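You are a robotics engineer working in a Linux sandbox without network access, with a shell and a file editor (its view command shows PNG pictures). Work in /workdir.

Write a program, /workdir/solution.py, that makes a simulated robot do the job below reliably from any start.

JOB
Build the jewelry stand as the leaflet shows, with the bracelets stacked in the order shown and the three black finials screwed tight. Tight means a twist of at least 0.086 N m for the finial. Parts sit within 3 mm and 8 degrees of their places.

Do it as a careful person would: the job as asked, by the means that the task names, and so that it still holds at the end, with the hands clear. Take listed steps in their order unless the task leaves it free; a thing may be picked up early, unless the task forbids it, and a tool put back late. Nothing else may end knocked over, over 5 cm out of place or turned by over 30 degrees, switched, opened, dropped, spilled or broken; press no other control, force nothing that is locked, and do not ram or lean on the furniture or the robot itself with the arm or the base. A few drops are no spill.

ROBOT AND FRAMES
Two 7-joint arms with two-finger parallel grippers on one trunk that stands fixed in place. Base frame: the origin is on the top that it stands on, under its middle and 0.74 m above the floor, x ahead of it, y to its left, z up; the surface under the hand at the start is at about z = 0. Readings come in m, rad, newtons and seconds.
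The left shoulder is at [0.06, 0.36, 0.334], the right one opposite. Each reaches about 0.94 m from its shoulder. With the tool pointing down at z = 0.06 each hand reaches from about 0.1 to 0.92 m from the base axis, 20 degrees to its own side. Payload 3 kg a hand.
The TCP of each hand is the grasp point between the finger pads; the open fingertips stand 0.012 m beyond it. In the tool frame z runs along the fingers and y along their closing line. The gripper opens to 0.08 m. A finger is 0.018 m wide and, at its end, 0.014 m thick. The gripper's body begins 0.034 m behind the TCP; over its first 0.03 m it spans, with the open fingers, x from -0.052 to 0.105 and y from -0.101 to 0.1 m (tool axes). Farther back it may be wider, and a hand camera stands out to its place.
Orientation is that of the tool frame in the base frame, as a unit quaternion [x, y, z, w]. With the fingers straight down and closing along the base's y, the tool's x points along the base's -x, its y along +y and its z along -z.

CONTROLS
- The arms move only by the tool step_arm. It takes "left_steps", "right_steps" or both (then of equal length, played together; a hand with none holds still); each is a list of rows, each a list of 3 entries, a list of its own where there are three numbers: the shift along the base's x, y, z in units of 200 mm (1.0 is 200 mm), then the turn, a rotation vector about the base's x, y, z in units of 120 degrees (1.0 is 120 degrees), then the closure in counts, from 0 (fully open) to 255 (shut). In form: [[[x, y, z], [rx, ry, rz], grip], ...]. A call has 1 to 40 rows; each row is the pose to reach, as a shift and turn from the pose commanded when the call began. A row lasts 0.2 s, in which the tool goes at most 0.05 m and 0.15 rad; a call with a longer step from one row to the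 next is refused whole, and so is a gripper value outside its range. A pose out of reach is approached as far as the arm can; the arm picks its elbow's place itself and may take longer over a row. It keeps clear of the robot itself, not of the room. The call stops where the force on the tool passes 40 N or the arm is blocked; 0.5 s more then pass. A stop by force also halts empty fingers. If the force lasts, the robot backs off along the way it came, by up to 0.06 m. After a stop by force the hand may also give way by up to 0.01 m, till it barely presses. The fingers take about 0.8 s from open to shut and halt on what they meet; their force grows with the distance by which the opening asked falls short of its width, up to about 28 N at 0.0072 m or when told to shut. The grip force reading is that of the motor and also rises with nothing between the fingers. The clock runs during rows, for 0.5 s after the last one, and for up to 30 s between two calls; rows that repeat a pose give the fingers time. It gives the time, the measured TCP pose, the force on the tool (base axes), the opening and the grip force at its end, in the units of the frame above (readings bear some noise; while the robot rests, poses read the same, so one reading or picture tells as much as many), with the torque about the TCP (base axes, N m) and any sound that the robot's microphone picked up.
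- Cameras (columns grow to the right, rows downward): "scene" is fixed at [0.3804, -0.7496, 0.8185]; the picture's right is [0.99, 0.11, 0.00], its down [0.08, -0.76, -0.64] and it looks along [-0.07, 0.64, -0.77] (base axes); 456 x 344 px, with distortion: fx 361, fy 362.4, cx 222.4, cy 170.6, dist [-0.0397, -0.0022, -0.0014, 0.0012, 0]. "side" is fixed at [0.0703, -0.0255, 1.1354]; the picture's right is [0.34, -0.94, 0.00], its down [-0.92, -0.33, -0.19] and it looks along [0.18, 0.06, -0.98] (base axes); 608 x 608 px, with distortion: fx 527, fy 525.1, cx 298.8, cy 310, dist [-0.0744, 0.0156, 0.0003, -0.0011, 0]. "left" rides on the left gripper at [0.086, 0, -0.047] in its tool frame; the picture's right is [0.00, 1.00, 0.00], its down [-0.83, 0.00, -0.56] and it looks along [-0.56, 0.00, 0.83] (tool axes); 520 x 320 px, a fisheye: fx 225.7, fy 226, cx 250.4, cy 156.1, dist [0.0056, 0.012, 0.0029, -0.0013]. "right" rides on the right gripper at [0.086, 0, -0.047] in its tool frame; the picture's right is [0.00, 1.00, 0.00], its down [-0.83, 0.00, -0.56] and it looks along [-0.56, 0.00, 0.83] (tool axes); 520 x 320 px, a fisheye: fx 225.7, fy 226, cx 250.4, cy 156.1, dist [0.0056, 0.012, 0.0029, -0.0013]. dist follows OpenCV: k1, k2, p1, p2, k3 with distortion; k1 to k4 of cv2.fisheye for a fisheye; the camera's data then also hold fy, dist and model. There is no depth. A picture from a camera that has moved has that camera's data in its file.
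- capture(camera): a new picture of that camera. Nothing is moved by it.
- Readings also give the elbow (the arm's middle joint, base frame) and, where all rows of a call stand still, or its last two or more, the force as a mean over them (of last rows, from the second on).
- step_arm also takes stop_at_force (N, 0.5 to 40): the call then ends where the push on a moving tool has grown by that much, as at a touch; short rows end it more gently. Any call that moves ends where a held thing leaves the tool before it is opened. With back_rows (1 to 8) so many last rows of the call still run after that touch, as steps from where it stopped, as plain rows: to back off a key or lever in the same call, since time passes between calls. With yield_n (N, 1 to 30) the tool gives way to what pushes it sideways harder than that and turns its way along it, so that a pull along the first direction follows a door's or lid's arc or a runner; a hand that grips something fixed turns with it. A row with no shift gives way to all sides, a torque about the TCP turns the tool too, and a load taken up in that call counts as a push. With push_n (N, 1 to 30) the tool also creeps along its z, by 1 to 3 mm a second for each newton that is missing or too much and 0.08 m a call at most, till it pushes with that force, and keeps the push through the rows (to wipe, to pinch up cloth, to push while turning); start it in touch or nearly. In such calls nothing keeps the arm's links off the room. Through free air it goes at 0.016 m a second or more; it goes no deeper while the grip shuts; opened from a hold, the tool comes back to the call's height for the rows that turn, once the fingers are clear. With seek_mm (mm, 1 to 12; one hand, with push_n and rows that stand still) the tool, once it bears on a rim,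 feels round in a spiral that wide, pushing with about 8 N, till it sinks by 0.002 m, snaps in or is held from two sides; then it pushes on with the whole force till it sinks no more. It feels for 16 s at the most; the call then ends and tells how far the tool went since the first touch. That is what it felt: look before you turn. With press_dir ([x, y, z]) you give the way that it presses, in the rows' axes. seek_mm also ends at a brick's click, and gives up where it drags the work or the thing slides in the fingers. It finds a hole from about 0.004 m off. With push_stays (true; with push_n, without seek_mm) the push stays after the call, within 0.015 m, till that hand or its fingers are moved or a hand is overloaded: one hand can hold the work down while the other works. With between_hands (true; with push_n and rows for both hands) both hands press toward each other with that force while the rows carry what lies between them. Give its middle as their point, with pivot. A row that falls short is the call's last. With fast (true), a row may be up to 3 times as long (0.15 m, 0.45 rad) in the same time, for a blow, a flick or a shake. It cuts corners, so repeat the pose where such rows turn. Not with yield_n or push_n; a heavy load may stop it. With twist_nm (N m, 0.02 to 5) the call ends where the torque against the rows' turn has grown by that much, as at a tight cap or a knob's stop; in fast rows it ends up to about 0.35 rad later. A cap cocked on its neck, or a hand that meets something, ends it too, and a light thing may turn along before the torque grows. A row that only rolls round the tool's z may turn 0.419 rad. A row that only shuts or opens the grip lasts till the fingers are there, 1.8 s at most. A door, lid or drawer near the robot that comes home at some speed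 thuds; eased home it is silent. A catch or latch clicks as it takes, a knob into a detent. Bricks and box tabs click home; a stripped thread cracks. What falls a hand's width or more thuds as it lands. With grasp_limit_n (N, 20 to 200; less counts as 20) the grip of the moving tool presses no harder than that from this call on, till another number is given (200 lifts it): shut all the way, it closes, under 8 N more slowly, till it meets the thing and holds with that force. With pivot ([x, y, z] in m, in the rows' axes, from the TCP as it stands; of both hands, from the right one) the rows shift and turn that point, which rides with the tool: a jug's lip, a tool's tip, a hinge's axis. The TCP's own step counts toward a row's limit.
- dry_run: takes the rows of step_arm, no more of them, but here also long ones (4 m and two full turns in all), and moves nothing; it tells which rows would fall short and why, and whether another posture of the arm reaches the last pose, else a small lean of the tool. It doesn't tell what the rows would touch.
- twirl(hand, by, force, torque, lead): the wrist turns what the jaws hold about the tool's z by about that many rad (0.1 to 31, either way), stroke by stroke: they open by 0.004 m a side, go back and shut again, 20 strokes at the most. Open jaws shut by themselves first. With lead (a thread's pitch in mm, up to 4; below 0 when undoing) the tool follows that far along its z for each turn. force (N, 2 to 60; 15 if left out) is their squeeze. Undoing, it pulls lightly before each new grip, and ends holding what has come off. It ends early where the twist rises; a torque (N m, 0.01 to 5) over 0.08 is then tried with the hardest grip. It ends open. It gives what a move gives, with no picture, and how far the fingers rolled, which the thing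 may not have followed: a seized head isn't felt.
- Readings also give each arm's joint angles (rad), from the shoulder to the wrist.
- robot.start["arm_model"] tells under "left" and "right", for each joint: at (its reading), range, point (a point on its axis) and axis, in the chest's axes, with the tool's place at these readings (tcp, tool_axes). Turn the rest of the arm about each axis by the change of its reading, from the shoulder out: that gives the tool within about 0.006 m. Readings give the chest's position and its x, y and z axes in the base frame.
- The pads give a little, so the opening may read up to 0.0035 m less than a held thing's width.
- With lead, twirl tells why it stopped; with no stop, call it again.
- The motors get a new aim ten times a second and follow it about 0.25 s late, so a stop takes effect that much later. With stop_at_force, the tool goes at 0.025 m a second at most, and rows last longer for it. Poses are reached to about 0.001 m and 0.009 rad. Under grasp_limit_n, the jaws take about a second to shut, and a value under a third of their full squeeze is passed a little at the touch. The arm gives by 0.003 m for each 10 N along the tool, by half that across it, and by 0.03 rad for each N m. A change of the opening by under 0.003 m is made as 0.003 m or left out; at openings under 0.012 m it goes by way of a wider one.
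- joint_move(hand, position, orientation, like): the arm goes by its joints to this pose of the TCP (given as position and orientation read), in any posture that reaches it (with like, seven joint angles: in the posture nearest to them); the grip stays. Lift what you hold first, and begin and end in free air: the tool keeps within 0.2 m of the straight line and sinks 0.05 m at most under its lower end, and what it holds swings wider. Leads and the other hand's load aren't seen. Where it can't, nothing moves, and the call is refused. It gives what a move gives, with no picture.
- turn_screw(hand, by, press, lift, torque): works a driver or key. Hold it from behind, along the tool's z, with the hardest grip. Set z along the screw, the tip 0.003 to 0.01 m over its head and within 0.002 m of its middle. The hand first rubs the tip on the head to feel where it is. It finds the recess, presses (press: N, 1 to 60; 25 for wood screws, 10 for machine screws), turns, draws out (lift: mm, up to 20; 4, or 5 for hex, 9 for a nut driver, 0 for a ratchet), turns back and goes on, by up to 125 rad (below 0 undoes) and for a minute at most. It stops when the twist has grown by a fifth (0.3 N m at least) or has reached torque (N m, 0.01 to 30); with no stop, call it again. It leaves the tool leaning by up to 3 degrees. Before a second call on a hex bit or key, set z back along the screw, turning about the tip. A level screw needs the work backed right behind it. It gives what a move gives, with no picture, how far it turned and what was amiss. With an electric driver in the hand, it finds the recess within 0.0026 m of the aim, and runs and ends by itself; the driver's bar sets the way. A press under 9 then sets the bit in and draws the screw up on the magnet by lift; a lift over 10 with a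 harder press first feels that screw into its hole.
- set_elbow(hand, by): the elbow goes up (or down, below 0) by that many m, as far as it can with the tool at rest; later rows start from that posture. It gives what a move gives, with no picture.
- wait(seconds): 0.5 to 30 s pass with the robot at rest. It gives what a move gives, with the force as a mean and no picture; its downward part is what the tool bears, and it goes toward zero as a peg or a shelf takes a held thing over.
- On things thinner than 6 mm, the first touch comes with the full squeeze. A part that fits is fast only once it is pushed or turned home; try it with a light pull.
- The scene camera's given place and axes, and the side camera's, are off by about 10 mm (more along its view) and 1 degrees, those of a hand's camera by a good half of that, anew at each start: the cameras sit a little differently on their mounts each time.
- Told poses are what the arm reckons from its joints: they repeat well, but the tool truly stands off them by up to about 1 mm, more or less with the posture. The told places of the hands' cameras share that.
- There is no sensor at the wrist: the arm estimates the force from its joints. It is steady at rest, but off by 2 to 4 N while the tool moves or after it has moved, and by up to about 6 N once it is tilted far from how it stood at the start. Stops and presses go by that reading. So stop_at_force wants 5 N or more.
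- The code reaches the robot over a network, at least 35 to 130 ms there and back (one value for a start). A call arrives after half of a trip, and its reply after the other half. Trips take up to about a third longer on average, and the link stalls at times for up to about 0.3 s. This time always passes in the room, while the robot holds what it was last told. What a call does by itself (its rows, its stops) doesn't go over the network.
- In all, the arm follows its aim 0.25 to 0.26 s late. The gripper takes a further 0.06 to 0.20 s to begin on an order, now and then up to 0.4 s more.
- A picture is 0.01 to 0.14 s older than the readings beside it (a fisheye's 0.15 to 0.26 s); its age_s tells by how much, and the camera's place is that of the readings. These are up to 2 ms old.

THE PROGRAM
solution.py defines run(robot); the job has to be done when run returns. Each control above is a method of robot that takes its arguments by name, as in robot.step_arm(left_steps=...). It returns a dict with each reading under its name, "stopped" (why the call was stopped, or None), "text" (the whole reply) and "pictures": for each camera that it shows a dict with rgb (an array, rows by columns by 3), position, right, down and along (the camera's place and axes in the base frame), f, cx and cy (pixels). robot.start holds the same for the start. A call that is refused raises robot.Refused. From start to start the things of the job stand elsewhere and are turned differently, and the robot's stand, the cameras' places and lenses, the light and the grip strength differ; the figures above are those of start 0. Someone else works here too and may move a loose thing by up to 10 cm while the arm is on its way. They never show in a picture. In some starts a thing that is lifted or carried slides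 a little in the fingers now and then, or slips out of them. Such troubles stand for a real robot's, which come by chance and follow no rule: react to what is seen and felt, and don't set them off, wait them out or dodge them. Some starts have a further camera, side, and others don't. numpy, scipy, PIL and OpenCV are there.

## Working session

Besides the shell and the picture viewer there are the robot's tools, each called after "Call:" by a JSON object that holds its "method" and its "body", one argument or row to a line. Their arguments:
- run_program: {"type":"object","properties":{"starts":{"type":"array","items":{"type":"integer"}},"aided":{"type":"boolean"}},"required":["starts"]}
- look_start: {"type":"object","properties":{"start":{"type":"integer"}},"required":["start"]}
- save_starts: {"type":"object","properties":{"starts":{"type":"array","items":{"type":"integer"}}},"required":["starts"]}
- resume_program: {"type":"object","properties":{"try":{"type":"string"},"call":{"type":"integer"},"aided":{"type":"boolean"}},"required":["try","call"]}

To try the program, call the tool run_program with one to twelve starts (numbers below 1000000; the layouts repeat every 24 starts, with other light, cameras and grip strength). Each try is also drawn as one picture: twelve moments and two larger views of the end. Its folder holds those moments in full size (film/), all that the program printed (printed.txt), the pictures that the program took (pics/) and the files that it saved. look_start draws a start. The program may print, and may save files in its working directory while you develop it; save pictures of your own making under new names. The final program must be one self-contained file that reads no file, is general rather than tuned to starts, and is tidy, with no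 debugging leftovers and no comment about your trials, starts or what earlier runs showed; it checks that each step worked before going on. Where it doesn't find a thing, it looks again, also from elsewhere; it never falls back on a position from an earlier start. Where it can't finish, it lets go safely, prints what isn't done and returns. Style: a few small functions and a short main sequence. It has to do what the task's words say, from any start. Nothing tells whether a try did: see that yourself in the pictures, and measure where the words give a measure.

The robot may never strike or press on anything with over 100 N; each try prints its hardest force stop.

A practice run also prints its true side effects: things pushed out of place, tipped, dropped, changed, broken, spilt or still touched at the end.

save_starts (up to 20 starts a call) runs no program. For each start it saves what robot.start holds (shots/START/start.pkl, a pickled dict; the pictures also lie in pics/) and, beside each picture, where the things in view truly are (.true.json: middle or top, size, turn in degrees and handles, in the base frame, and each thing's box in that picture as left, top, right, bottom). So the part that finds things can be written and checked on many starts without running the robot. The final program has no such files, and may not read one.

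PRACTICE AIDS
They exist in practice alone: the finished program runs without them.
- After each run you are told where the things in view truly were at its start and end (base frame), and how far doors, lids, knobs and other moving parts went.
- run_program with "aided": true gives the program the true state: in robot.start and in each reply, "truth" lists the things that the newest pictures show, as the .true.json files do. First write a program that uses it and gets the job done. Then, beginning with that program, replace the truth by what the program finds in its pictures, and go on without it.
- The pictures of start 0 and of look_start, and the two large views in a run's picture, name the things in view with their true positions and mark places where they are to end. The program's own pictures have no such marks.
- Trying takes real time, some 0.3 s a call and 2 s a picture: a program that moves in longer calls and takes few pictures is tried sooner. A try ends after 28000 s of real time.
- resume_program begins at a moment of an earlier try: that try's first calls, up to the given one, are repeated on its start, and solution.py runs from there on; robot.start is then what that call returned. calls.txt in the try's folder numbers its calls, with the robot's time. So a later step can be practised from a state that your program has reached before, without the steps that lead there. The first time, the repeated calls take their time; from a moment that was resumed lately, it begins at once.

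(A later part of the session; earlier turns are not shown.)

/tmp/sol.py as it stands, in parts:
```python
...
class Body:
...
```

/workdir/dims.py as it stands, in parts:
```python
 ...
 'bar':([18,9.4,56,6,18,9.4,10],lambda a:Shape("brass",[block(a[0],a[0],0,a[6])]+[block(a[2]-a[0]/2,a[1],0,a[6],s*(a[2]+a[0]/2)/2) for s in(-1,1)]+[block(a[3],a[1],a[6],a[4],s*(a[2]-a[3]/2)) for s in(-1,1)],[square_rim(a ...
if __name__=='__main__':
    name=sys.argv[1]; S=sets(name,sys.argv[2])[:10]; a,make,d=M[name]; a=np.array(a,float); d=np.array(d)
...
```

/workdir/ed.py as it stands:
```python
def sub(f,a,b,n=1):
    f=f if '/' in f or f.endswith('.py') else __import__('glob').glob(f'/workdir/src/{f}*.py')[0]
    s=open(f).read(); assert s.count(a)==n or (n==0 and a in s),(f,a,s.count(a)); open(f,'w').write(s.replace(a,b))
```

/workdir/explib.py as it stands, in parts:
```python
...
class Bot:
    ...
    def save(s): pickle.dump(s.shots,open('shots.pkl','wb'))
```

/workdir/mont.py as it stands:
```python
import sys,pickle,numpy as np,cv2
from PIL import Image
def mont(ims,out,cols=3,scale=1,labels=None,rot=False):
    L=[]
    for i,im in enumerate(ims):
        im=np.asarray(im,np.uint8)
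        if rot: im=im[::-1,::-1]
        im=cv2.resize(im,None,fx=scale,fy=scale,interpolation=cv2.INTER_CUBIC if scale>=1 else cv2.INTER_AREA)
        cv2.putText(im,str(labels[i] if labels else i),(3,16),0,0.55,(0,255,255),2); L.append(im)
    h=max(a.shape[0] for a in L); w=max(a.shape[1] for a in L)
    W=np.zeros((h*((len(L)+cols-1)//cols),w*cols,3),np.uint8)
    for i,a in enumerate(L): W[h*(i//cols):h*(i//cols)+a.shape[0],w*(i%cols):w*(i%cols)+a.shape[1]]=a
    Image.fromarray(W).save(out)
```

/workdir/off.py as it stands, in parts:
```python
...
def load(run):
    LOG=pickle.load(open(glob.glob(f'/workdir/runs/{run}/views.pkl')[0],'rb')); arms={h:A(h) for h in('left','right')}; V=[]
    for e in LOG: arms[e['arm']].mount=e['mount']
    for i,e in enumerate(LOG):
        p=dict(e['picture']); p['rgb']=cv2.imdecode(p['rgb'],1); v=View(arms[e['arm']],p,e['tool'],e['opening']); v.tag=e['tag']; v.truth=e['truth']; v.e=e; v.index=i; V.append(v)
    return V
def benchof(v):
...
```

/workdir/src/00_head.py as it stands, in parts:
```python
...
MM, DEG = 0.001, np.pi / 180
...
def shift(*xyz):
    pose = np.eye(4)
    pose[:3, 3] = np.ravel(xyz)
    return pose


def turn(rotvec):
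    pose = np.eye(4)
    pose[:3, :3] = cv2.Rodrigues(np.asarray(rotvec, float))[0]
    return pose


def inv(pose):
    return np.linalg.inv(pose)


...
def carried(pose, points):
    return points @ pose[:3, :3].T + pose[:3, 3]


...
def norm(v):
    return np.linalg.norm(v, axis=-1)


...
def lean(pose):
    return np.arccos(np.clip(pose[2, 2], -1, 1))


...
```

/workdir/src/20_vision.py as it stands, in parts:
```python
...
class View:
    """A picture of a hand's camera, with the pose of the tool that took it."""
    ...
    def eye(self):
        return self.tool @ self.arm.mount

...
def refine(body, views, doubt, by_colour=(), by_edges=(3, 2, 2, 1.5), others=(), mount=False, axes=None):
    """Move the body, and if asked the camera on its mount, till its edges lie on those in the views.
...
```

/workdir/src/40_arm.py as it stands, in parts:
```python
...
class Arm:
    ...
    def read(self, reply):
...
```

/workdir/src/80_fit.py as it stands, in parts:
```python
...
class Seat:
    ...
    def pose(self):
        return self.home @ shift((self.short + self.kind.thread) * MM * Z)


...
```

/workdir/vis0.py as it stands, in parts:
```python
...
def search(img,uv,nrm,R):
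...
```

```bash
cd /workdir && cat src/70_handling.py src/80_fit.py
```

```text
# ------------------------------------------------------------------ taking and putting down

DETOUR = 6.0  # the cost of putting a part down once more on its way
DEEPER = 3 * MM  # how much lower the hand grips a finial to screw it down
PITCHES = np.array([0, 12, -12, 22, -22, -29, 33, 44]) * DEG


@dataclass
class Grasp:
    cost: float
    tool: np.ndarray
    hover: np.ndarray
    hold: np.ndarray
    opening: float
    exact: bool


def handles(part):
    """(cost, spot, yaw, skew) for the places to pinch a part; the pinch turns it by the skew."""
    kind, pose = part.kind, part.pose
    along = pose[:3, 0 if kind.turns == 2 or lean(pose) < 12 * DEG else 2]
    yaw = np.arctan2(along[1], along[0])
    if kind.turns == 2:
        for off, skew, k in product((0, 0.026, -0.026, 0.05, -0.05), np.array([0, 20, -20, 40, -40, 55, -55]) * DEG, range(2)):
            spot = carried(pose, np.array([off, 0, 0.005])) + (kind.grip * MM - 0.005) * Z * (lean(pose) < 1)
            yield 40 * abs(off) + 4 * abs(skew), spot, yaw + k * np.pi + skew, skew
    else:
        spot = carried(pose, kind.grip * MM * Z) if lean(pose) < 12 * DEG or kind.turns == 4 else part.middle
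        for k in range(kind.turns):
            angle = 2 * np.pi * k / kind.turns
            across = abs(np.sin(lean(pose)) * np.sin(angle))
            if across < 0.45:
                yield 6 * across, spot, yaw + angle, 0


def grasp_at(bench, part, handle, pitch, variation=np.zeros(5)):
    """The way to take a part by a handle with the fingers closing level, if they get a hold there."""
    (cost, spot, yaw, skew), kind = handle, part.kind
    aside, up, turned, tipped, slant = variation * [0.012 if kind.turns == 2 else 0.006, 0.012, 0.17, 0.1, 0.6]
    skew, pitch = skew + turned * (kind.turns != ROUND), pitch + tipped
    tool = shift(spot + abs(up) * (kind.turns != 2) * Z) @ downward(yaw + turned, pitch) @ shift(aside * X)
    x, y, _ = carried(inv(tool), part.skin).T
    sides = np.percentile(y[abs(x) <= max(0.012, abs(x).min())], [0, 100])
    tool, opening = tool @ shift(sides.mean() * Y), min(WIDE, np.ptp(sides) + 0.01)
    squeezed = shift(place(tool)) @ turn(skew * Z) @ shift(-place(tool)) @ part.pose
    tips = carried(tool, np.array(list(product((-0.01, 0, 0.01), np.linspace(-1, 1, 19) * (opening / 2 + 0.016), [0.012]))))
    raised = max(0, (bench.ground(tips) - tips[:, 2]).max() + 1.6 * MM)
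    tool = shift(raised * Z) @ tool
    held, palm = carried(inv(tool) @ squeezed, kind.shape.skin), hand_boxes(WIDE)[:len(HAND_BOXES), :, None]
    bite = 0.012 - held[abs(held[:, 0]) < 0.008, 2].min(initial=1)
    if bite < 5 * MM or ((held > palm[:, 0]) & (held < palm[:, 1])).all(-1).any():
        return None
    back = unit((-tool[:3, 2] if abs(pitch) > 20 * DEG else Z) + slant * tool[:3, 0]) if kind.turns != 4 else Z
    exact = (kind.turns == 4 or lean(part.pose) < kind.askew * DEG) and not (kind.turns == 2 and (cost or aside))
    cost += 4 * abs(pitch) + 150 * raised + 3 * ramp(bite, 8 * MM, 5 * MM) + norm(variation) + DETOUR * (not exact)
    return Grasp(cost + bench.whim * CHANCE.random(), tool, shift(0.055 * back) @ tool, inv(tool) @ squeezed, opening, exact)


def lifting_gap(room, part, grasp):
    """The room that a part has to spare while it is pinched and lifted."""
    wedged = min(3 * MM, 0.7 * room.body_gap(part))
    return min(room.body_gap(Body(part.shape, (grasp.tool + share * (grasp.hover - grasp.tool)) @ grasp.hold))
               - (wedged if share < 1 else 5 * MM) for share in np.linspace(0, 1, 5))


def grasps(room, part, cramped):
    """The regular grasps on a part or, where it is cramped, variations bred to leave the hand more room."""
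    def rated(way, variation):
        grasp = grasp_at(room.bench, part, *way, variation)
        if not (grasp and cramped):
            return -1, way, variation, grasp
        gap = min(room.hand_gap(grasp.tool + share * (grasp.hover - grasp.tool), grasp.opening, True) - share * 3.5 * MM
                  for share in (0, 0.5, 1))
        gap = min(gap, 2 * MM + 3 * lifting_gap(room, part, grasp))
        return gap - (gap > -0.015 and room.posture_for(grasp.hover, grasp.tool)[1] is None), way, variation, grasp

    pool = [rated(way, np.zeros(5)) for way in product(handles(part), PITCHES)]
    for count in (40, 20, 10, 10, 10) * cramped:
        pool = sorted(pool, key=lambda entry: -entry[0])[:count]
        pool += [rated(way, CHANCE.normal(variation, 0.1 + count / 80).clip(-1, 1))
                 for _, way, variation, _ in pool * (160 // count)]
    return [(grasp.cost, grasp) for *_, grasp in pool if grasp]


def approach(room, tool, hover, opening):
    """(cost, posture) for hovering so that the hand can go straight in to a pose."""
    gap = room.hand_gap(tool, opening, True)
    for share in (0.2, 0.55):
        gap = min(gap, room.hand_gap(tool + share * (hover - tool), opening, True)) if gap > 1.5 * MM else 0
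    if gap < 1.5 * MM or room.hand_gap(hover, opening) < 5 * MM:
        return RULED_OUT
    strain, posture = room.posture_for(hover, tool)
    return strain + 1.5 * ramp(gap, 12 * MM, 0), posture


def widest_stroke(room, posture, tool):
    """How far the hand can turn to and fro about a finial that it has put on."""
    linkage, tool = room.arm.linkage, shift(-DEEPER * Z) @ tool
    posture = linkage.followed(posture, tool, 2)[-1]
    for stroke in (1.5, 1.0, 0.6):
        passed = np.concatenate([linkage.followed(posture, nudged(tool, np.r_[0, 0, 0, side * (stroke / 2 + 0.1) * Z]), 4)
                                 for side in (1, -1)])
        if (linkage.slack(passed).min() > 0.03 and room.link_gaps(passed).min() > 5 * MM
                and all(room.hand_gap(swept, 0.033) > 2 * MM for swept in linkage.frames(passed)[2])):
            return stroke
    return 0


def plan_put(room, kind, hold, poses, rise, screwing=False):
    """(cost, (pose, posture)) for bringing a held part down to the best of these poses."""
    def price(pose):
        tool = pose @ inv(hold)
        cost, posture = approach(room, tool, shift(rise * Z) @ tool, min(WIDE, (kind.width + 10) * MM))
        if screwing and posture is not None:
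            stroke = widest_stroke(room, posture, tool)
            cost += 3 * (1.5 - stroke) if stroke else np.inf
        return cost, (pose, posture)

    def twist(tool):
        return 1 + unit(place(tool) - room.arm.linkage.shoulder)[:2] @ tool[:2, 0]

    return cheapest([(0.5 * twist(pose @ inv(hold)), pose) for pose in poses], price)


def ways_round(kind, pose):
    return [pose @ turn(2 * np.pi * k / kind.turns * Z) for k in range(kind.turns)]


def plan_seat(room, kind, hold, seat):
    poses = ways_round(kind, seat.pose @ turn(-heading(inv(hold)) * (kind.turns == ROUND) * Z))
    if kind.thread:
        poses = [pose for pose in poses if abs((pose @ inv(hold))[:3, 1] @ seat.pose[:3, 0]) < 0.55]
    return plan_put(room, kind, hold, poses, (kind.entry - seat.short + 25) * MM, kind.thread > 0)


def resting(kind, hold):
    """The turn of a held part that leaves it as nearly upright as the hand can near the table."""
    poses = [downward(0, pitch) @ hold for pitch in np.arange(PITCHES.min(), PITCHES.max() + DEG / 2, DEG)]
    return min(poses, key=lambda pose: abs(pose[2, 0]) if kind.turns == 2 else lean(pose))


def plan_take(room, part, seat, cramped):
    """(cost, (grasp, posture over it, whether the part can go straight to its seat)) for the best grasp."""
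    fitting = {}

    def price(grasp):
        cost, posture = approach(room, grasp.tool, grasp.hover, grasp.opening)
        if posture is None or lifting_gap(room, part, grasp) < 0:
            return RULED_OUT
        pitch = tuple(grasp.hold[[0, 2], 2].round(1))
        if grasp.exact and pitch not in fitting:
            fitting[pitch] = plan_seat(room, part.kind, grasp.hold, seat)[0]
        if grasp.exact and fitting[pitch] < DETOUR:
            return cost + fitting[pitch], (grasp, posture, True)
        topple = 10 * lean(resting(part.kind, grasp.hold)) * (part.kind.turns != 2)
        return cost + DETOUR * (grasp.exact + part.moves) + topple, (grasp, posture, False)

    return cheapest(grasps(room, part, cramped), price)


def stretch(arm, point):
    reach = norm((point - arm.linkage.shoulder)[:2])
    return 3 * reach + 25 * max(0, reach - 0.62)


def choose(bench, parts, seat, cramped=False):
    """The arm and the part that suit a seat best, and whether they can go straight to it."""
    def price(pair):
        arm, part = pair
        cost, plan = plan_take(Room(bench, arm, part, parked=True), part, seat, cramped)
        return cost, plan and (arm, part, plan[2])

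    return cheapest([(2 * stretch(arm, part.middle) + stretch(arm, place(seat.pose)), (arm, part))
                     for arm, part in product(bench.arms, parts)], price)[1]


def free_spots(room, kind, hold):
    """(cost, poses) for the level, free spots near the arm where a held part could be put down."""
    bench, rest = room.bench, resting(kind, hold)
    rest[:3, 3] = 0
    rest = rest @ shift(-kind.shape.middle)
    hand = carried(rest @ inv(hold), hand_corners(WIDE))
    rest = shift(-min(carried(rest, kind.shape.skin)[:, 2].min(), hand[:, 2].min() - 1.2 * MM) * Z) @ rest
    for x, y in product(np.arange(-0.1, 0.11, 0.025), np.arange(-0.55, 0.56, 0.025)):
        spot = carried(bench.mat.pose, np.array([x, y, 0]))
        spot[2] = bench.ground(spot)
        reach, gap = norm((spot - room.arm.linkage.shoulder)[:2]), room.tree.query(spot)[0]
        if 0.3 < reach < 0.78 and gap > kind.width * MM / 2 + 0.018 and spot[2] < 0.01:
            yield (stretch(room.arm, spot) + 3 * ramp(gap - kind.shape.radius, 0.06, -0.03) + 2 * (spot[2] == 0)
                   + bench.whim * CHANCE.random(), [shift(spot) @ turn(k * np.pi / 6 * Z) @ rest for k in range(12)])


def plan_rest(room, kind, hold, seat):
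    """(pose, posture) for putting a held part down where a hand can take it to its seat."""
    def roomy(pose):
        body = Body(kind.shape, pose)
        wider = body.skin + (0.008 + 0.014 * (lean(pose) > 0.2)) * unit(body.skin - body.middle)
        return np.ptp(room.bench.ground(wider)) == 0 and room.body_gap(body) > 0.018

    def price(poses):
        cost, plan = plan_put(room, kind, hold, filter(roomy, poses), 0.04)
        onward = plan and choose(room.bench, [Part(kind, room.bench.upright(Part(kind, plan[0])))], seat)
        return cost + DETOUR * (not (onward and onward[2])), plan

    plan = cheapest(free_spots(room, kind, hold), price, 1.0)[1]
    if plan is None:
        raise Trouble(f"there is no free spot for the {kind.name}")
    return plan


# ------------------------------------------------------------------ the leaflet

@dataclass
class Seat:
    """Where a kind of part belongs, as a spot (mm) on the body that carries it."""
    kind: Kind
    carrier: Body
    spot: tuple
    short: float = 0  # how far over its place the part is let go

    @property
    def home(self):
        return self.carrier.pose @ shift(np.multiply(self.spot, MM))

    @property
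    def pose(self):
        return self.home @ shift((self.short + self.kind.thread) * MM * Z)


def leaflet(bench):
    """The leaflet's steps in their order, each as the seats that it fills."""
    def fitted(name):
        return next(part for part in bench.fitted if part.kind.name == name)

    yield [*(Seat(KINDS["cone"], bench.base, (*peg, MARBLE_TOP)) for peg in CONE_PEGS),
           Seat(KINDS["column"], bench.base, (*COLUMN_PEG, MARBLE_TOP)),
           Seat(KINDS["cup"], bench.base, (*RECESS, MARBLE_TOP - 6))]
    for level, colour in enumerate(BRACELET_ORDER):
        yield [Seat(KINDS[f"{colour} bracelet"], bench.base, (*COLUMN_PEG, MARBLE_TOP + 16 * level), max(0, 22 - 16 * level))]
    for size, socket in SOCKETS.items():
        yield [Seat(KINDS[f"{size} post"], bench.base, (*socket, MARBLE_TOP))]
    for (name, depth), size in product((("bar", 19), ("finial", 9)), sorted(POST_LENGTHS, key=POST_LENGTHS.get)):
        yield [Seat(KINDS[name], fitted(f"{size} post"), (0, 0, POST_LENGTHS[size] - depth))]
```

```bash
cd /workdir && cat off.py p.sh v.py ed.py rs.py; ls runs | tail -12; du -sh runs; ls runs/019_start3
```

```text
import glob,pickle,time,sys
exec(''.join(open(f).read() for f in sorted(glob.glob('/workdir/src/[0-8]*.py'))))
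from mont import mont
np.set_printoptions(precision=1,suppress=True,linewidth=170)
class A:
    def __init__(s,n): s.name=n; s.mount=np.array([[0,-.827,-.5622,.0858],[1,0,0,0],[0,-.5622,.827,-.0472],[0,0,0,1]])
def oldviews(run,arms):
    V=[]
    for p in pickle.load(open(f'/workdir/runs/{run}/shots.pkl','rb')):
        h=p['cam']
        if h not in arms: continue
        T=shift(p['read'][h+'_position']); T[:3,:3]=Rotation.from_quat(p['read'][h+'_orientation']).as_matrix()
        V.append(View(arms[h],p,T,p['read'][h+'_gripper_width']))
    return V
def overlay(v,bodies,k=2,crop=None,size=380):
    im=cv2.resize(np.uint8(v.picture['rgb']),None,fx=k,fy=k,interpolation=cv2.INTER_CUBIC)
    for b in bodies:
        P=carried(b.pose,b.shape.edges_seen(carried(inv(b.pose),place(v.eye)),False)[0]); P=P[v.sees(P)]
        for u in ((v.pixels(P)+.5)*k-.5).round().astype(int): im[u[1]:u[1]+1+k//5,u[0]:u[0]+1+k//5]=(0,0,255) if k<3 else (0,255,255)
    if crop is not None:
        uv=v.pixels(crop.skin).clip([0,0],[520,320]); c=(uv.min(0)+uv.max(0))*k/2; r=int((np.ptp(uv,axis=0).max()/2+10)*k)
        im=cv2.resize(cv2.getRectSubPix(im,(2*r,2*r),tuple(map(float,c))),(size,size),interpolation=cv2.INTER_AREA)
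    return im
def load(run):
    LOG=pickle.load(open(glob.glob(f'/workdir/runs/{run}/views.pkl')[0],'rb')); arms={h:A(h) for h in('left','right')}; V=[]
    for e in LOG: arms[e['arm']].mount=e['mount']
    for i,e in enumerate(LOG):
        p=dict(e['picture']); p['rgb']=cv2.imdecode(p['rgb'],1); v=View(arms[e['arm']],p,e['tool'],e['opening']); v.tag=e['tag']; v.truth=e['truth']; v.e=e; v.index=i; V.append(v)
    return V
def benchof(v):
    b=Bench.__new__(Bench); b.loose=[]; b.fitted=[]; b.leaflets=[]
    for n,pose,f in v.e['bodies']:
        if n=='mat': b.mat=Body(MAT,pose)
        elif n=='leaflet': b.leaflets.append(Body(LEAFLET,pose))
        elif n=='base': b.base=Body(BASE,pose)
        else: (b.fitted if f else b.loose).append(Part(KINDS[n],pose))
    return b
#!/bin/bash
# p.sh RUN [grep-pattern] ; RUN like 012 or 012_start1
if [ -d runs/$1 ]; then F=runs/$1/printed.txt; else F=$(ls runs/$1_*/printed.txt); fi
for f in $F; do echo "== $(basename $(dirname $f))"; grep -v '^ *$' $f | grep -E "${2:-.}" | tr -s ' ' | cut -c1-${3:-150}; done
# v.py RUN i,j,k [k=zoom] : montage of logged views with the believed bodies
from off import *
from PIL import Image
V=load(sys.argv[1]); I=list(map(int,sys.argv[2].split(','))); mode=sys.argv[3] if len(sys.argv)>3 else 'full'; ims=[]
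for i in I:
    v=V[i]; b=benchof(V[min(i+1,len(V)-1)] if 'next' in mode else v); P=b.loose+b.fitted
    if 'full' in mode: im=overlay(v,[] if 'bare' in mode else P+[b.base],2); im=cv2.resize(im,(780,480),interpolation=cv2.INTER_AREA)
    else:
        name=sys.argv[4] if len(sys.argv)>4 else ''
        p=min([p for p in P if name in p.kind.name],key=lambda p:norm(p.skin-place(v.tool)).min()); im=overlay(v,[] if 'bare' in mode else P+[b.base],6,p)
    cv2.putText(im,str(i),(3,16),0,.6,(255,255,0),2); ims.append(im)
w=2 if 'full' in mode else 4
while len(ims)>w and len(ims)%w: ims.append(0*ims[0])
Image.fromarray(np.vstack([np.hstack(ims[i:i+w]) for i in range(0,len(ims),w)])).save('/tmp/a.png')
def sub(f,a,b,n=1):
    f=f if '/' in f or f.endswith('.py') else __import__('glob').glob(f'/workdir/src/{f}*.py')[0]
    s=open(f).read(); assert s.count(a)==n or (n==0 and a in s),(f,a,s.count(a)); open(f,'w').write(s.replace(a,b))
# rs.py RUN VIEW : writes res.py (STATE at that view) and prints the call number to resume from
import sys,pickle,base64,re
run,i=sys.argv[1],int(sys.argv[2]); L=pickle.load(open(f'runs/{run}/views.pkl','rb')); e=L[i]
if 'model' not in e:
    s=pickle.load(open('shots/%s/start.pkl'%run.split('start')[1],'rb')); e['model']={k:s[k] for k in('arm_model','chest position')}
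    e['mounts']=[[x['mount'] for x in L if x['arm']==h][-1] for h in('left','right')]; e['load']=[None,None]
open('res.py','w').write('STATE=%r\n'%base64.b64encode(pickle.dumps({k:e[k] for k in('model','mounts','load','bodies')})))
print([l for l in open(f'runs/{run}/calls.txt') if 'capture' in l][i-len(L)][:80])
013_start11
014_start1
015_start1
016_start1
017_start1
018_start1
019_start0
019_start11
019_start3
019_start5
019_start6
019_start9
1.3G	runs
calls.txt
film
film.png
pics
printed.txt
solution.py
views.pkl
```

```bash
cd /workdir && ./p.sh 019_start3 '##|Trying|SLID|gripped' 170 | head -50
```

```text
== 019_start3
 gripped [-0.43 -0.03 0.09 0.14 -0.08 -0.08] [2.3 1. 0.7] 0.0266 True
 gripped [-0.66 -0.07 -0.41 0.08 -0.24 0.37] [ 2. -0.5 -0.4] 0.0266 True
 gripped [-0.79 -0.12 0.79 -0.12 -0.2 -0.11] [ 0. -1.4 -0.1] 0.0538 True
 gripped [ 0.43 0.6 -0.14 0.36 -0.06 -0.11] [-0.3 -0.5 1.7] 0.0529 True
 gripped [-0.49 -0.4 -0.54 -0.1 0.06 0.34] [0.8 0.6 2.5] 0.0531 True
 ## right step_arm t283 v50 right joints allow a turn about the tool's z of: [4.712, -2.793] | stopped in row 4 (right hand): the held thing left the tool; the commanded 
Trying again: the cup slipped out of the fingers.
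 gripped [-0.39 0.02 -0.23 -0.11 0.03 0.18] [-0.9 -1. 0.8] 0.0529 True
 gripped [ 0.63 -0.21 0.26 0.11 -0.04 0.18] [-0.2 -1.1 1.7] 0.0531 True
 gripped [-0.19 -0.55 0.47 -0. -0.16 0.07] [ 0.5 -1. 0.8] 0.0526 True
 gripped [ 0.31 0.34 -0.11 0.13 0.06 0.29] [1.4 0.7 0.9] 0.0751 True
 gripped [ 0.4 0.09 0.36 -0.24 -0.01 0.12] [-0.2 -1.7 1.7] 0.076 True
 ## right joint_move t522 v87 stopped (right hand): the held thing left the tool; the commanded pose is now the measured one
Trying again: the yellow bracelet slipped out of the fingers.
 gripped [ 0.46 0.01 -0.24 0.07 0.01 -0.07] [ 0.9 -0.6 -0.2] 0.0749 True
 gripped [ 0.43 -0.31 -0.55 -0.24 -0.27 -0.15] [ 1.8 -0.8 0.2] 0.076 True
 gripped [ 0.05 -0.26 0.55 0.05 0.34 0.13] [ 2.2 -4.9 4.3] 0.0758 True
 gripped [ 0.16 0.25 -0.04 -0.12 0.01 0.05] [-1.9 -2.1 -0.1] 0.076 True
 gripped [-0.29 0.33 -0.34 0.1 -0.06 -0.16] [ 1.1 -1. 1.7] 0.0758 True
 gripped [-0.48 0.03 0.56 -0.02 -0.11 -0.33] [ 0.5 -1.7 1.3] 0.0754 True
 gripped [-0.31 0.09 -0.21 -0.07 -0.31 0.01] [-0.5 -2.1 -0.5] 0.0749 True
Trying again: the teal bracelet does not go in.
Trying again: the teal bracelet does not go in.
 gripped [ 0.29 0.47 -0.86 -0.11 -0. 0.08] [1.4 0.9 0.6] 0.0121 True
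 gripped [-0.07 -0.3 -0.43 -0.12 -0.23 0.06] [3.1 2.2 1.6] 0.0121 True
 gripped [-0.13 -0.2 -0.28 -0.22 -0.13 -0.39] [2.5 0.9 1.3] 0.0121 True
 gripped [ 0.29 -0.21 -0.61 -0.04 0.06 -0.06] [1.2 1.8 1.2] 0.0176 False
 gripped [-0.03 0.57 -0.1 0.01 0.26 0.11] [0.5 1.9 2.7] 0.0176 True
 gripped [-0.11 0.36 -0.8 0.05 0.4 -0.05] [1.9 0.8 1.1] 0.0176 True
 gripped [ 0.21 -0.26 -0.5 0. 0. 0.22] [ 2.7 -3. 2. ] 0.0094 False
 gripped [-0.23 0.37 -0.32 -0.14 0.06 -0.11] [ 1.2 -4. 2.4] 0.0176 True
 gripped [-0.21 0.44 -0.09 -0.34 -0.33 0.02] [ 1.1 -0.1 2.1] 0.0223 True
Trying again: the seat of the finial is not where it was.
 gripped [-0.24 0.02 0.13 0.07 0.09 0.17] [ 0.4 -1.5 0. ] 0.0227 True
Trying again: the finial does not go in.
Trying again: the seat of the finial is not where it was.
Trying again: the finial does not come tight.
 gripped [ 0.63 0.41 -0.53 -0.09 0.43 -0.02] [2.6 1.1 3.6] 0.0223 False
 gripped [-0.1 -0.13 -0.41 -0.36 -0.07 -0.06] [3. 1.1 3.6] 0.0227 True
Trying again: the finial does not come tight.
 gripped [-0.16 0.14 -0.1 0.14 -0.18 -0.02] [2.6 1.1 2.2] 0.0223 True
Trying again: the finial does not come tight.
Trying again: no finial is in sight and within reach.
Trying again: the finial is not where it was.
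Trying again: no finial is in sight and within reach.
Trying again: no finial is in sight and within reach.
```

```bash
cd /workdir && cat > h1.py <<'E'
# truth vs planned / fitted hold
from off import *
import re
def things(v):
    T=v.truth or []; return T if isinstance(T,list) else T['things']
def truth_near(v,p,r=.03):
    T=[t for t in things(v) if norm(np.array(t['centre'])-p.middle)<r and p.kind.name.split()[-1][:3] in t['name'].replace('dish','cup')]
    return min(T,key=lambda t:norm(np.array(t['centre'])-p.middle)) if T else None
def cases(run):
    V=load(run); out=[]
    L=open(f'runs/{run}/printed.txt').read().split('\n')
    for k,l in enumerate(L):
        m=re.match(r'\s+hold v(\d+)',l)
        if not m: continue
        i=int(m[1]); two='carrier' in L[k+1]; vs=V[i:i+1+two]; e=vs[0].e
        ld=e['load'][e['arm']=='right']; b=benchof(vs[0]); part=b.loose[ld[0]]
        nxt=V[i+len(vs)].e['load'][e['arm']=='right'] if i+len(vs)<len(V) else None
        out.append(dict(run=run,i=i,views=vs,part=part,hold=ld[1],gripped=ld[2],first='gripped' in L[k-1],after=nxt and nxt[1],truth=truth_near(vs[0],part),line=l,bench=b))
    return out
if __name__=='__main__':
    for run in sys.argv[2:]:
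        for c in cases(run):
            if not re.search(sys.argv[1],c['part'].kind.name) or not c['truth'] or c['after'] is None: continue
            T=c['views'][0].tool; t=carried(inv(T),np.array(c['truth']['centre'])); m=c['part'].shape.middle
            if c['first']: print(run[4:],c['i'],c['part'].kind.name[:6],'plan-true',(carried(c['hold'],m)-t)/MM,'fit-true',(carried(c['after'],m)-t)/MM,c['line'].split()[3],c['truth']['tilt'])
E
python3 - <<'E'
import pickle
L=pickle.load(open('/workdir/runs/019_start0/views.pkl','rb')); T=L[40]['truth']; print(T[0] if isinstance(T,list) else T['things'][0]); print({t['name'] for e in L for t in e['truth']})
E
python3 h1.py 'cup|brace' 019_start0 019_start5 019_start9 019_start3 | awk 'NR<6 || !/start0/'
```

```text
{'name': 'marble base', 'centre': [0.346, -0.05, 0.026], 'size': [0.276, 0.14, 0.04], 'yaw': -90.0, 'tilt': 0, 'foot_top_z': [0.006, 0.046]}
{'earring cup', 'bracelet column', 'finial', 'marble base', 'tall brass post', 'medium brass post', 'resin bracelet', 'short brass post', 'necklace bar', 'ring cone'}
start0 45 cup plan-true [-0.7 -0.1  0.6] fit-true [-0.4  0.2 -0.6] 0.88 0
start0 53 red br plan-true [-0.8 -0.1  1.1] fit-true [ 0.3 -0.2 -0.1] 0.64 1
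start0 58 red br plan-true [0.6 1.1 0.7] fit-true [ 1.4  0.4 -0.8] 0.81 0
start0 63 red br plan-true [-0.3  0.   1.4] fit-true [ 1.1 -0.1 -0.3] 0.84 0
start0 68 red br plan-true [0.8 0.5 1. ] fit-true [ 1.   0.4 -0.7] 0.80 0
start5 45 cup plan-true [-0.4  0.1  0. ] fit-true [ 0.5  0.1 -1.5] 0.86 0
start5 53 red br plan-true [-0.9 -0.6  0.6] fit-true [ 0.7 -0.6 -1.2] 0.72 0
start5 58 red br plan-true [-0.5 -0.7  0.1] fit-true [ 0.4  0.2 -2.3] 0.86 0
start5 66 yellow plan-true [-1.1  1.   0.7] fit-true [ 0.9  0.6 -1.4] 0.88 0
start5 71 yellow plan-true [-0.7  0.5  0.3] fit-true [ 1.3  0.3 -1.3] 0.87 0
start5 79 teal b plan-true [-0.3  0.1  0.4] fit-true [ 1.4 -0.  -2.2] 0.80 0
start9 45 cup plan-true [-0.8  0.4  1.3] fit-true [-0.5  0.3 -0.4] 0.89 0
start9 53 red br plan-true [ 0.3 -1.  -1.6] fit-true [ 0.3 -0.4 -1.8] 0.62 7
start9 58 red br plan-true [-0.9 -1.4  0.8] fit-true [ 1.  -0.9 -1.2] 0.84 0
start9 63 red br plan-true [ 0.5 -0.7  1.1] fit-true [ 1.5 -0.6 -1.3] 0.85 1
start9 71 yellow plan-true [ 0.  -0.2  0.8] fit-true [ 1.9  0.3 -2.6] 0.89 1
start9 76 yellow plan-true [0.3 0.5 0.6] fit-true [ 1.2  0.4 -2.7] 0.81 0
start9 81 yellow plan-true [-0.8  0.4 -3. ] fit-true [ 2.   0.7 -3.2] 0.58 0
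start9 89 teal b plan-true [-0.9 -0.8  0.7] fit-true [ 0.8 -0.7 -1.7] 0.78 0
start3 45 cup plan-true [-1.1 -0.7  0.4] fit-true [ 0.1 -0.2 -1.9] 0.85 1
start3 60 cup plan-true [ 0.4 -0.5  0.5] fit-true [ 0.2 -0.3 -2. ] 0.78 0
start3 65 cup plan-true [-0.   0.2  1.1] fit-true [ 0.2 -0.1 -1.5] 0.85 0
start3 70 cup plan-true [-0.6 -0.8  0.4] fit-true [ 0.3 -0.6 -2. ] 0.86 0
start3 78 red br plan-true [ 1.5 -0.1 -1.9] fit-true [ 2.3  0.5 -1.7] 0.69 5
start3 86 yellow plan-true [ 0.3 -0.2  1.3] fit-true [ 1.1  0.1 -2. ] 0.83 0
start3 97 yellow plan-true [-0.6  0.6  0.3] fit-true [ 1.1  0.4 -2.4] 0.84 0
start3 102 yellow plan-true [-0.3  1.   0.6] fit-true [ 0.9  0.5 -2. ] 0.90 1
start3 107 yellow plan-true [ 1.1 -0.3  0.6] fit-true [ 1.5 -0.1 -2.2] 0.89 1
start3 112 yellow plan-true [-0.9  0.1  0.8] fit-true [ 0.9  0.4 -2.2] 0.84 0
start3 117 yellow plan-true [-1.1 -0.5  0.4] fit-true [ 0.8 -0.1 -2.3] 0.85 0
start3 122 yellow plan-true [-1.  -0.5  0.6] fit-true [ 0.5 -0.5 -2.4] 0.85 0
start3 130 teal b plan-true [-0.  -0.1 -1.9] fit-true [ 0.6 -0.3 -2.6] 0.39 6
```

```bash
cd /workdir && cat > h2.py <<'E'
from h1 import *
from collections import defaultdict
for run in sys.argv[1:]:
    D=defaultdict(list)
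    C=cases(run)
    for c in C:
        if not c['truth'] or c['after'] is None: continue
        T=c['views'][0].tool; t=carried(inv(T),np.array(c['truth']['centre'])); m=c['part'].shape.middle
        D[c['views'][0].e['arm'][0]+' '+c['part'].kind.name.split()[-1][:4]].append((carried(c['after'],m)-t)/MM)
    b=C[0]['bench']
    print(run,'base z %.1f'%(b.base.pose[2,3]/MM),' '.join('%s%s'%(k,np.median(v,axis=0)) for k,v in sorted(D.items())))
print({t['name']:t['size'] for c in C for t in things(c['views'][0])})
E
python3 h2.py 019_start0 019_start6 019_start11 019_start5 019_start9 019_start3
```

```text
019_start0 base z 5.0 l cone[-0.  -0.3 -0.1] r brac[ 1.  -0.1 -0.7] r colu[-0.  -0.6 -0. ] r cone[-0.5 -0.2  0. ] r cup[-0.5 -0.2 -0.5]
019_start6 base z 5.4 l brac[ 1.3  0.4 -1.6] l cone[-0.4  0.3 -0.4] r brac[ 1.7 -0.2 -0.8] r colu[ 0.8 -0.1 -0.3] r cone[ 0.6 -0.4  0.2] r cup[ 0.6  0.2 -0.5]
019_start11 base z 5.5 r brac[ 1.2 -0.  -1.3] r colu[ 0.3 -0.3  0.2] r cone[-0.  -0.1 -0.5] r cup[ 0.  -0.1 -0.2]
019_start5 base z 6.0 l bar[-0.   0.4 -0.9] l brac[ 1.3  0.3 -1.4] l fini[ 0.2  0.2 -0.7] l post[-0.8 -0.2  0.3] r bar[-0.2  0.2 -0.8] r brac[ 1.4 -0.  -2.1] r colu[ 0.4  0.  -0.9] r cone[ 0.1  0.3 -0.7] r cup[ 0.6  0.1 -1.2]
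019_start9 base z 6.1 l bar[-0.1  0.5 -1.4] l brac[ 1.8  0.3 -2.6] l cone[-0.2 -0.1 -1. ] l fini[ 0.6  0.2 -2.2] l post[-1.   0.1 -0.5] r bar[ 0.1 -0.9 -0.7] r brac[ 0.8 -0.7 -1.7] r colu[-0.7 -0.5 -1. ] r cone[-1.1 -0.6 -0.4] r cup[-0.6 -0.1 -0.8]
019_start3 base z 6.5 l bar[ 0.7 -0.2  0.3] l brac[ 2.3  0.2 -1.8] l cone[ 1.2  0.3 -0.1] l fini[ 1.5 -0.4 -0.9] l post[-1.1 -0.3  1. ] r bar[ 0.9  0.4 -1.2] r brac[ 0.8  0.3 -2.3] r colu[ 0.  -0.2 -2. ] r cup[ 0.2 -0.2 -1.9] r fini[ 0.2 -0.2 -1.3]
{'marble base': [0.276, 0.14, 0.04], 'bracelet column': [0.054, 0.054, 0.072], 'resin bracelet': [0.077, 0.077, 0.016], 'ring cone': [0.028, 0.028, 0.058], 'earring cup': [0.054, 0.054, 0.018], 'tall brass post': [0.012, 0.012, 0.209], 'necklace bar': [0.112, 0.018, 0.018], 'medium brass post': [0.012, 0.012, 0.169], 'short brass post': [0.012, 0.012, 0.129], 'finial': [0.024, 0.024, 0.023]}
```

```bash
cd /workdir && cat > h3.py <<'E'
from h1 import *
for run in sys.argv[1:]:
    last=None
    for c in cases(run):
        if not c['truth'] or c['after'] is None: continue
        T=c['views'][0].tool; t=carried(inv(T),np.array(c['truth']['centre'])); m=c['part'].shape.middle
        err=(carried(c['after'],m)-t)/MM
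        moved=(t-(carried(c['hold'],m) if c['first'] else last))/MM
        if norm(moved)>2 or norm(err)>3.5: print(run[4:],c['i'],c['part'].kind.name[:8],'first' if c['first'] else 'later','moved',moved,'tilt',c['truth']['tilt'],'err',err,c['line'].split()[3:6:2])
        last=t
E
python3 h3.py 019_start3 019_start5 019_start9 019_start6 019_start11
```

```text
start3 29 cone first moved [-1.8 -0.4 -1.1] tilt 0 err [1.9 0.3 0.1] ['0.93', '0.86']
start3 78 red brac first moved [-1.5  0.1  1.9] tilt 5 err [ 2.3  0.5 -1.7] ['0.69', '0.62']
start3 207 teal bra later moved [ 0.4 -0.2  2.9] tilt 0 err [ 0.8  0.  -2.4] ['0.45', '0.68']
start3 214 tall pos first moved [ 3. -0. 16.] tilt 1 err [ -5.5   0.4 -16.3] ['0.48', '0.46']
start3 215 tall pos later moved [-2.3  2.  -0.3] tilt 1 err [-0.1 -1.9  2.2] ['0.43', '0.45']
start3 223 tall pos later moved [ 3.  -2.1  0.6] tilt 2 err [ 0.1 -1.1  1.4] ['0.76', '0.68']
start3 230 medium p first moved [-2.3 -0.  -0.5] tilt 0 err [ 1.8 -0.7  0.8] ['0.66', '0.63']
start3 231 medium p later moved [ 2.  -1.3  0.1] tilt 1 err [-1.1  0.6  0.4] ['0.73', '0.70']
start3 297 finial later moved [ 0.3  2.  -0.9] tilt 0 err [ 1.7 -1.1 -0.5] ['0.91', '0.84']
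start3 323 finial later moved [-2.3  0.5  0.8] tilt 2 err [ 0.1 -0.4 -1. ] ['0.63', '0.70']
start9 81 yellow b first moved [ 0.8 -0.4  3. ] tilt 0 err [ 2.   0.7 -3.2] ['0.58', '0.74']
start9 145 bar first moved [ 1.9 -1.9 -1. ] tilt 1 err [ 0.6  1.6 -2.7] ['0.17', '0.18']
start9 198 finial first moved [-1.6  0.   2.4] tilt 0 err [ 1.5  0.  -2.4] ['0.63', '0.61']
start6 96 yellow b first moved [-1.  -0.8 -1.9] tilt 1 err [ 1.9  0.  -0.5] ['0.86', '0.78']
```

```bash
cd /workdir && python3 - <<'E'
from ed import sub
sub('10',"section = [(31.7, 0), (37.2, 0), (38, 0.9), (38, 15.1), (37.2, 16), (31.7, 16)]","section = [(31.7, 0), (37.6, 0), (38.4, 0.9), (38.4, 15.1), (37.6, 16), (31.7, 16)]")
E
cat > h4.py <<'E'
from h1 import *
from collections import defaultdict
def fit_new(part,gripped,views,log):
    fits=[]
    slides=[0,3]+[9,16]*(part.kind.grip>25)
    for slid,swung in [(0,None),(3,None),*((s,0) for s in slides),*product([0],(7,-7,15,-15,25,-25))]:
        body=Body(part.shape,turn((swung or 0)*DEG*Y)@gripped@shift(-slid*MM*Z))
        if swung is not None: refine(body,views,[5,.3,5,.3,6,.3],(12,7,4),(4,3),axes=np.eye(4))
        g=body.pose
        fit=refine(body,views,[1.5,.5,1.5,.4,1.5,.3],(),(5,3,2,1.5),axes=np.eye(4))
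        fits.append((fit-.05*bool(fits),g,body.pose))
    log.append(fits)
    return max(fits,key=lambda f:f[0])
for run in sys.argv[2:]:
    D=defaultdict(list); g=None; t0=time.process_time(); n=0
    for c in cases(run):
        if not re.search(sys.argv[1],c['part'].kind.name): continue
        if c['first'] or g is None: g=c['gripped']
        vs=[View(v.arm,v.picture,np.eye(4),v.opening) for v in c['views']]; log=[]
        fit,g,h=fit_new(c['part'],g,vs,log); n+=1
        if not c['truth']: continue
        T=c['views'][0].tool; t=carried(inv(T),np.array(c['truth']['centre'])); m=c['part'].shape.middle
        err=(carried(h,m)-t)/MM; D[c['part'].kind.name.split()[-1][:4]].append(np.r_[err,fit*10])
        if norm(err)>2.8 or fit<.5: print(run[4:],c['i'],c['part'].kind.name[:8],c['first'],'tilt',c['truth']['tilt'],'%.0f'%(lean(T@h)/DEG),'err',err,np.array([f[0]*100 for f in log[0]]).astype(int))
    print(run,'%.1fs'%((time.process_time()-t0)/n),' '.join('%s%s'%(k,np.median(v,axis=0)) for k,v in sorted(D.items())))
E
(python3 h4.py . 019_start3 > /tmp/o1 &  python3 h4.py . 019_start9 019_start5 > /tmp/o2; wait); cat /tmp/o1 /tmp/o2
```

```text
start3 130 teal bra True tilt 6 1 err [ 0.  -0.3 -2.3] [38 27 33 27 33 32 26 26 31 19]
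start3 131 teal bra False tilt 5 0 err [-0.2  0.6 -2.2] [43 29 37 37 37 36 37 36 23 22]
start3 139 teal bra False tilt 5 0 err [-0.6  0.4 -2.5] [41 26 37 37 37 37 38 33 23 23]
start3 152 teal bra False tilt 5 0 err [ 0.   0.6 -2.4] [43 31 37 38 37 37 39 36 28 23]
start3 169 teal bra False tilt 5 0 err [ 0.2  0.  -1.6] [40 31 35 35 35 35 35 31 35 23]
start3 177 teal bra False tilt 4 0 err [ 0.2  0.7 -2.2] [41 30 37 37 37 37 37 35 26 22]
start3 190 teal bra False tilt 4 1 err [-0.3  0.  -1.5] [40 30 39 39 39 39 41 34 27 22]
start3 214 tall pos True tilt 1 1 err [-5.   0.4  3.1] [47 40 43 46 46 54 45 40 47 46 42 48]
start3 215 tall pos False tilt 1 1 err [-0.8 -1.8  3.1] [52 45 47 48 38 37 48 47 45 47 42 36]
start3 231 medium p False tilt 1 0 err [-3.5  0.7  1.7] [76 56 73 72 44 44 73 73 72 67 68 68]
start3 296 finial True tilt 1 1 err [ 2.2  1.  -1.6] [86 57 87 87 84 80 69 67 60 61]
019_start3 0.5s bar[ 0.8 -0.1  0.1  7. ] brac[ 0.2  0.  -1.7  7.7] colu[ 0.  -0.2 -2.   8.5] cone[ 1.2  0.3 -0.1  9. ] cup[ 0.2 -0.  -1.9  8.6] fini[ 0.2 -0.3 -1.   7.7] post[-1.9 -0.3  1.9  6.6]
start9 81 yellow b True tilt 0 0 err [ 1.4  0.6 -2.7] [76 70 70 71 71 71 71 70 22 23]
start9 145 bar True tilt 1 24 err [-0.5  1.8 -1.7] [16 11 12 11 14 10 15 11 20 17]
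start9 146 bar False tilt 23 13 err [-4.5  1.9 -3.2] [13 10  9  8 16 10 27  9 20  6]
start9 206 finial False tilt 0 1 err [ 1.2  0.6 -2.7] [72 11 72 72 70 69 64 53 49 55]
019_start9 0.4s bar[-0.4  0.4 -1.3  6.1] brac[ 0.5 -0.1 -2.   7.8] colu[-0.7 -0.5 -1.   8.7] cone[-0.7 -0.2 -0.8  8.6] cup[-0.6 -0.1 -0.8  8.6] fini[ 0.1  0.2 -1.5  7.9] post[-1.   0.1 -0.5  7.1]
019_start5 0.5s bar[ 0.   0.3 -0.8  6.9] brac[ 0.5  0.1 -1.3  7.9] colu[ 0.4  0.  -0.9  8.6] cone[ 0.1  0.3 -0.7  9.3] cup[ 0.6  0.1 -1.2  8.7] fini[ 0.2  0.2 -0.8  8.2] post[-0.8 -0.2  0.3  7.2]
```

```bash
cd /workdir && python3 - <<'E'
from h1 import *
from PIL import Image
ims=[]
for run,I in (('019_start3',[130,131,132,207]),('019_start9',[144,145,146,147])):
    V=load(run)
    for i in I:
        v=V[i]; im=np.uint8(v.picture['rgb'])[40:300,130:390]; im=cv2.resize(im,(390,390),interpolation=cv2.INTER_CUBIC); cv2.putText(im,str(i),(3,16),0,.6,(255,255,0),2); ims.append(im)
Image.fromarray(np.vstack([np.hstack(ims[:4]),np.hstack(ims[4:])])).save('/tmp/a.png')
E
./p.sh 019_start3 . 150 | grep -A8 'settle v12[0-9]' | head -14; ./p.sh 019_start9 . 150 | grep -A6 'settle v14[0-3]'
```

```text
 settle v127 fit 0.71 lean 4.7 off flat 3.5 [ 337.24 -375.68 13.77]
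 hover v129 fit 0.32 col 0.71 [ 0.64 0.1 -0.01] pitch -12
 gripped [-0.31 0.09 -0.21 -0.07 -0.31 0.01] [-0.5 -2.1 -0.5] 0.0749 True
 hold v130 fit 0.39 alt 0.31 w 74.9 [ 0.64 -0.21 -0.68 0.14 -0.2 -0.01]
 hold v131 fit 0.41 alt 0.36 w 74.9 [ 0.62 0.21 -0.78 0.16 -0.18 -0.01]
 carrier fit 0.77 [ 0.77 -0.76 -0.08 -0. -0. 0.06]
 peck left 5.2 [ 0.4 -0.4 2.3] True [-0.15 0.31 5.18 0.06 0.15 -0.31]
 peck left 5.0 [ 0.4 -1.5 1.9] True [-0.61 0.36 4.98 0.2 0.35 -0.13]
 peck left 5.0 [-0.3 -2.3 -0.1] True [-0.21 0.3 4.98 0.18 0.33 0.12]
 settle v140 fit 0.54 lean 1.2 off flat 2.2 [225.93 45.15 16.17]
 hover v144 fit 0.66 col 0.73 [-0.94 -0.54 0.01] pitch 12
 gripped [-0.19 0.17 0.03 -0.14 -0.14 -0.09] [-0.1 -1. 0.2] 0.0238 False
 hold v145 fit 0.17 alt 0.18 w 23.8 [ 6.28 -0.37 -3.69 0.01 24.34 -0.03]
 hold v146 fit 0.15 alt 0.22 w 23.8 [ 2.11 -0.9 -3.51 0.38 25.42 0.31]
 set down [354.24 301.65 20.31] lean 26 0.6371662337278476 stopped in row 21 (left hand):
bar left [354.24 301.65 14.15]
```

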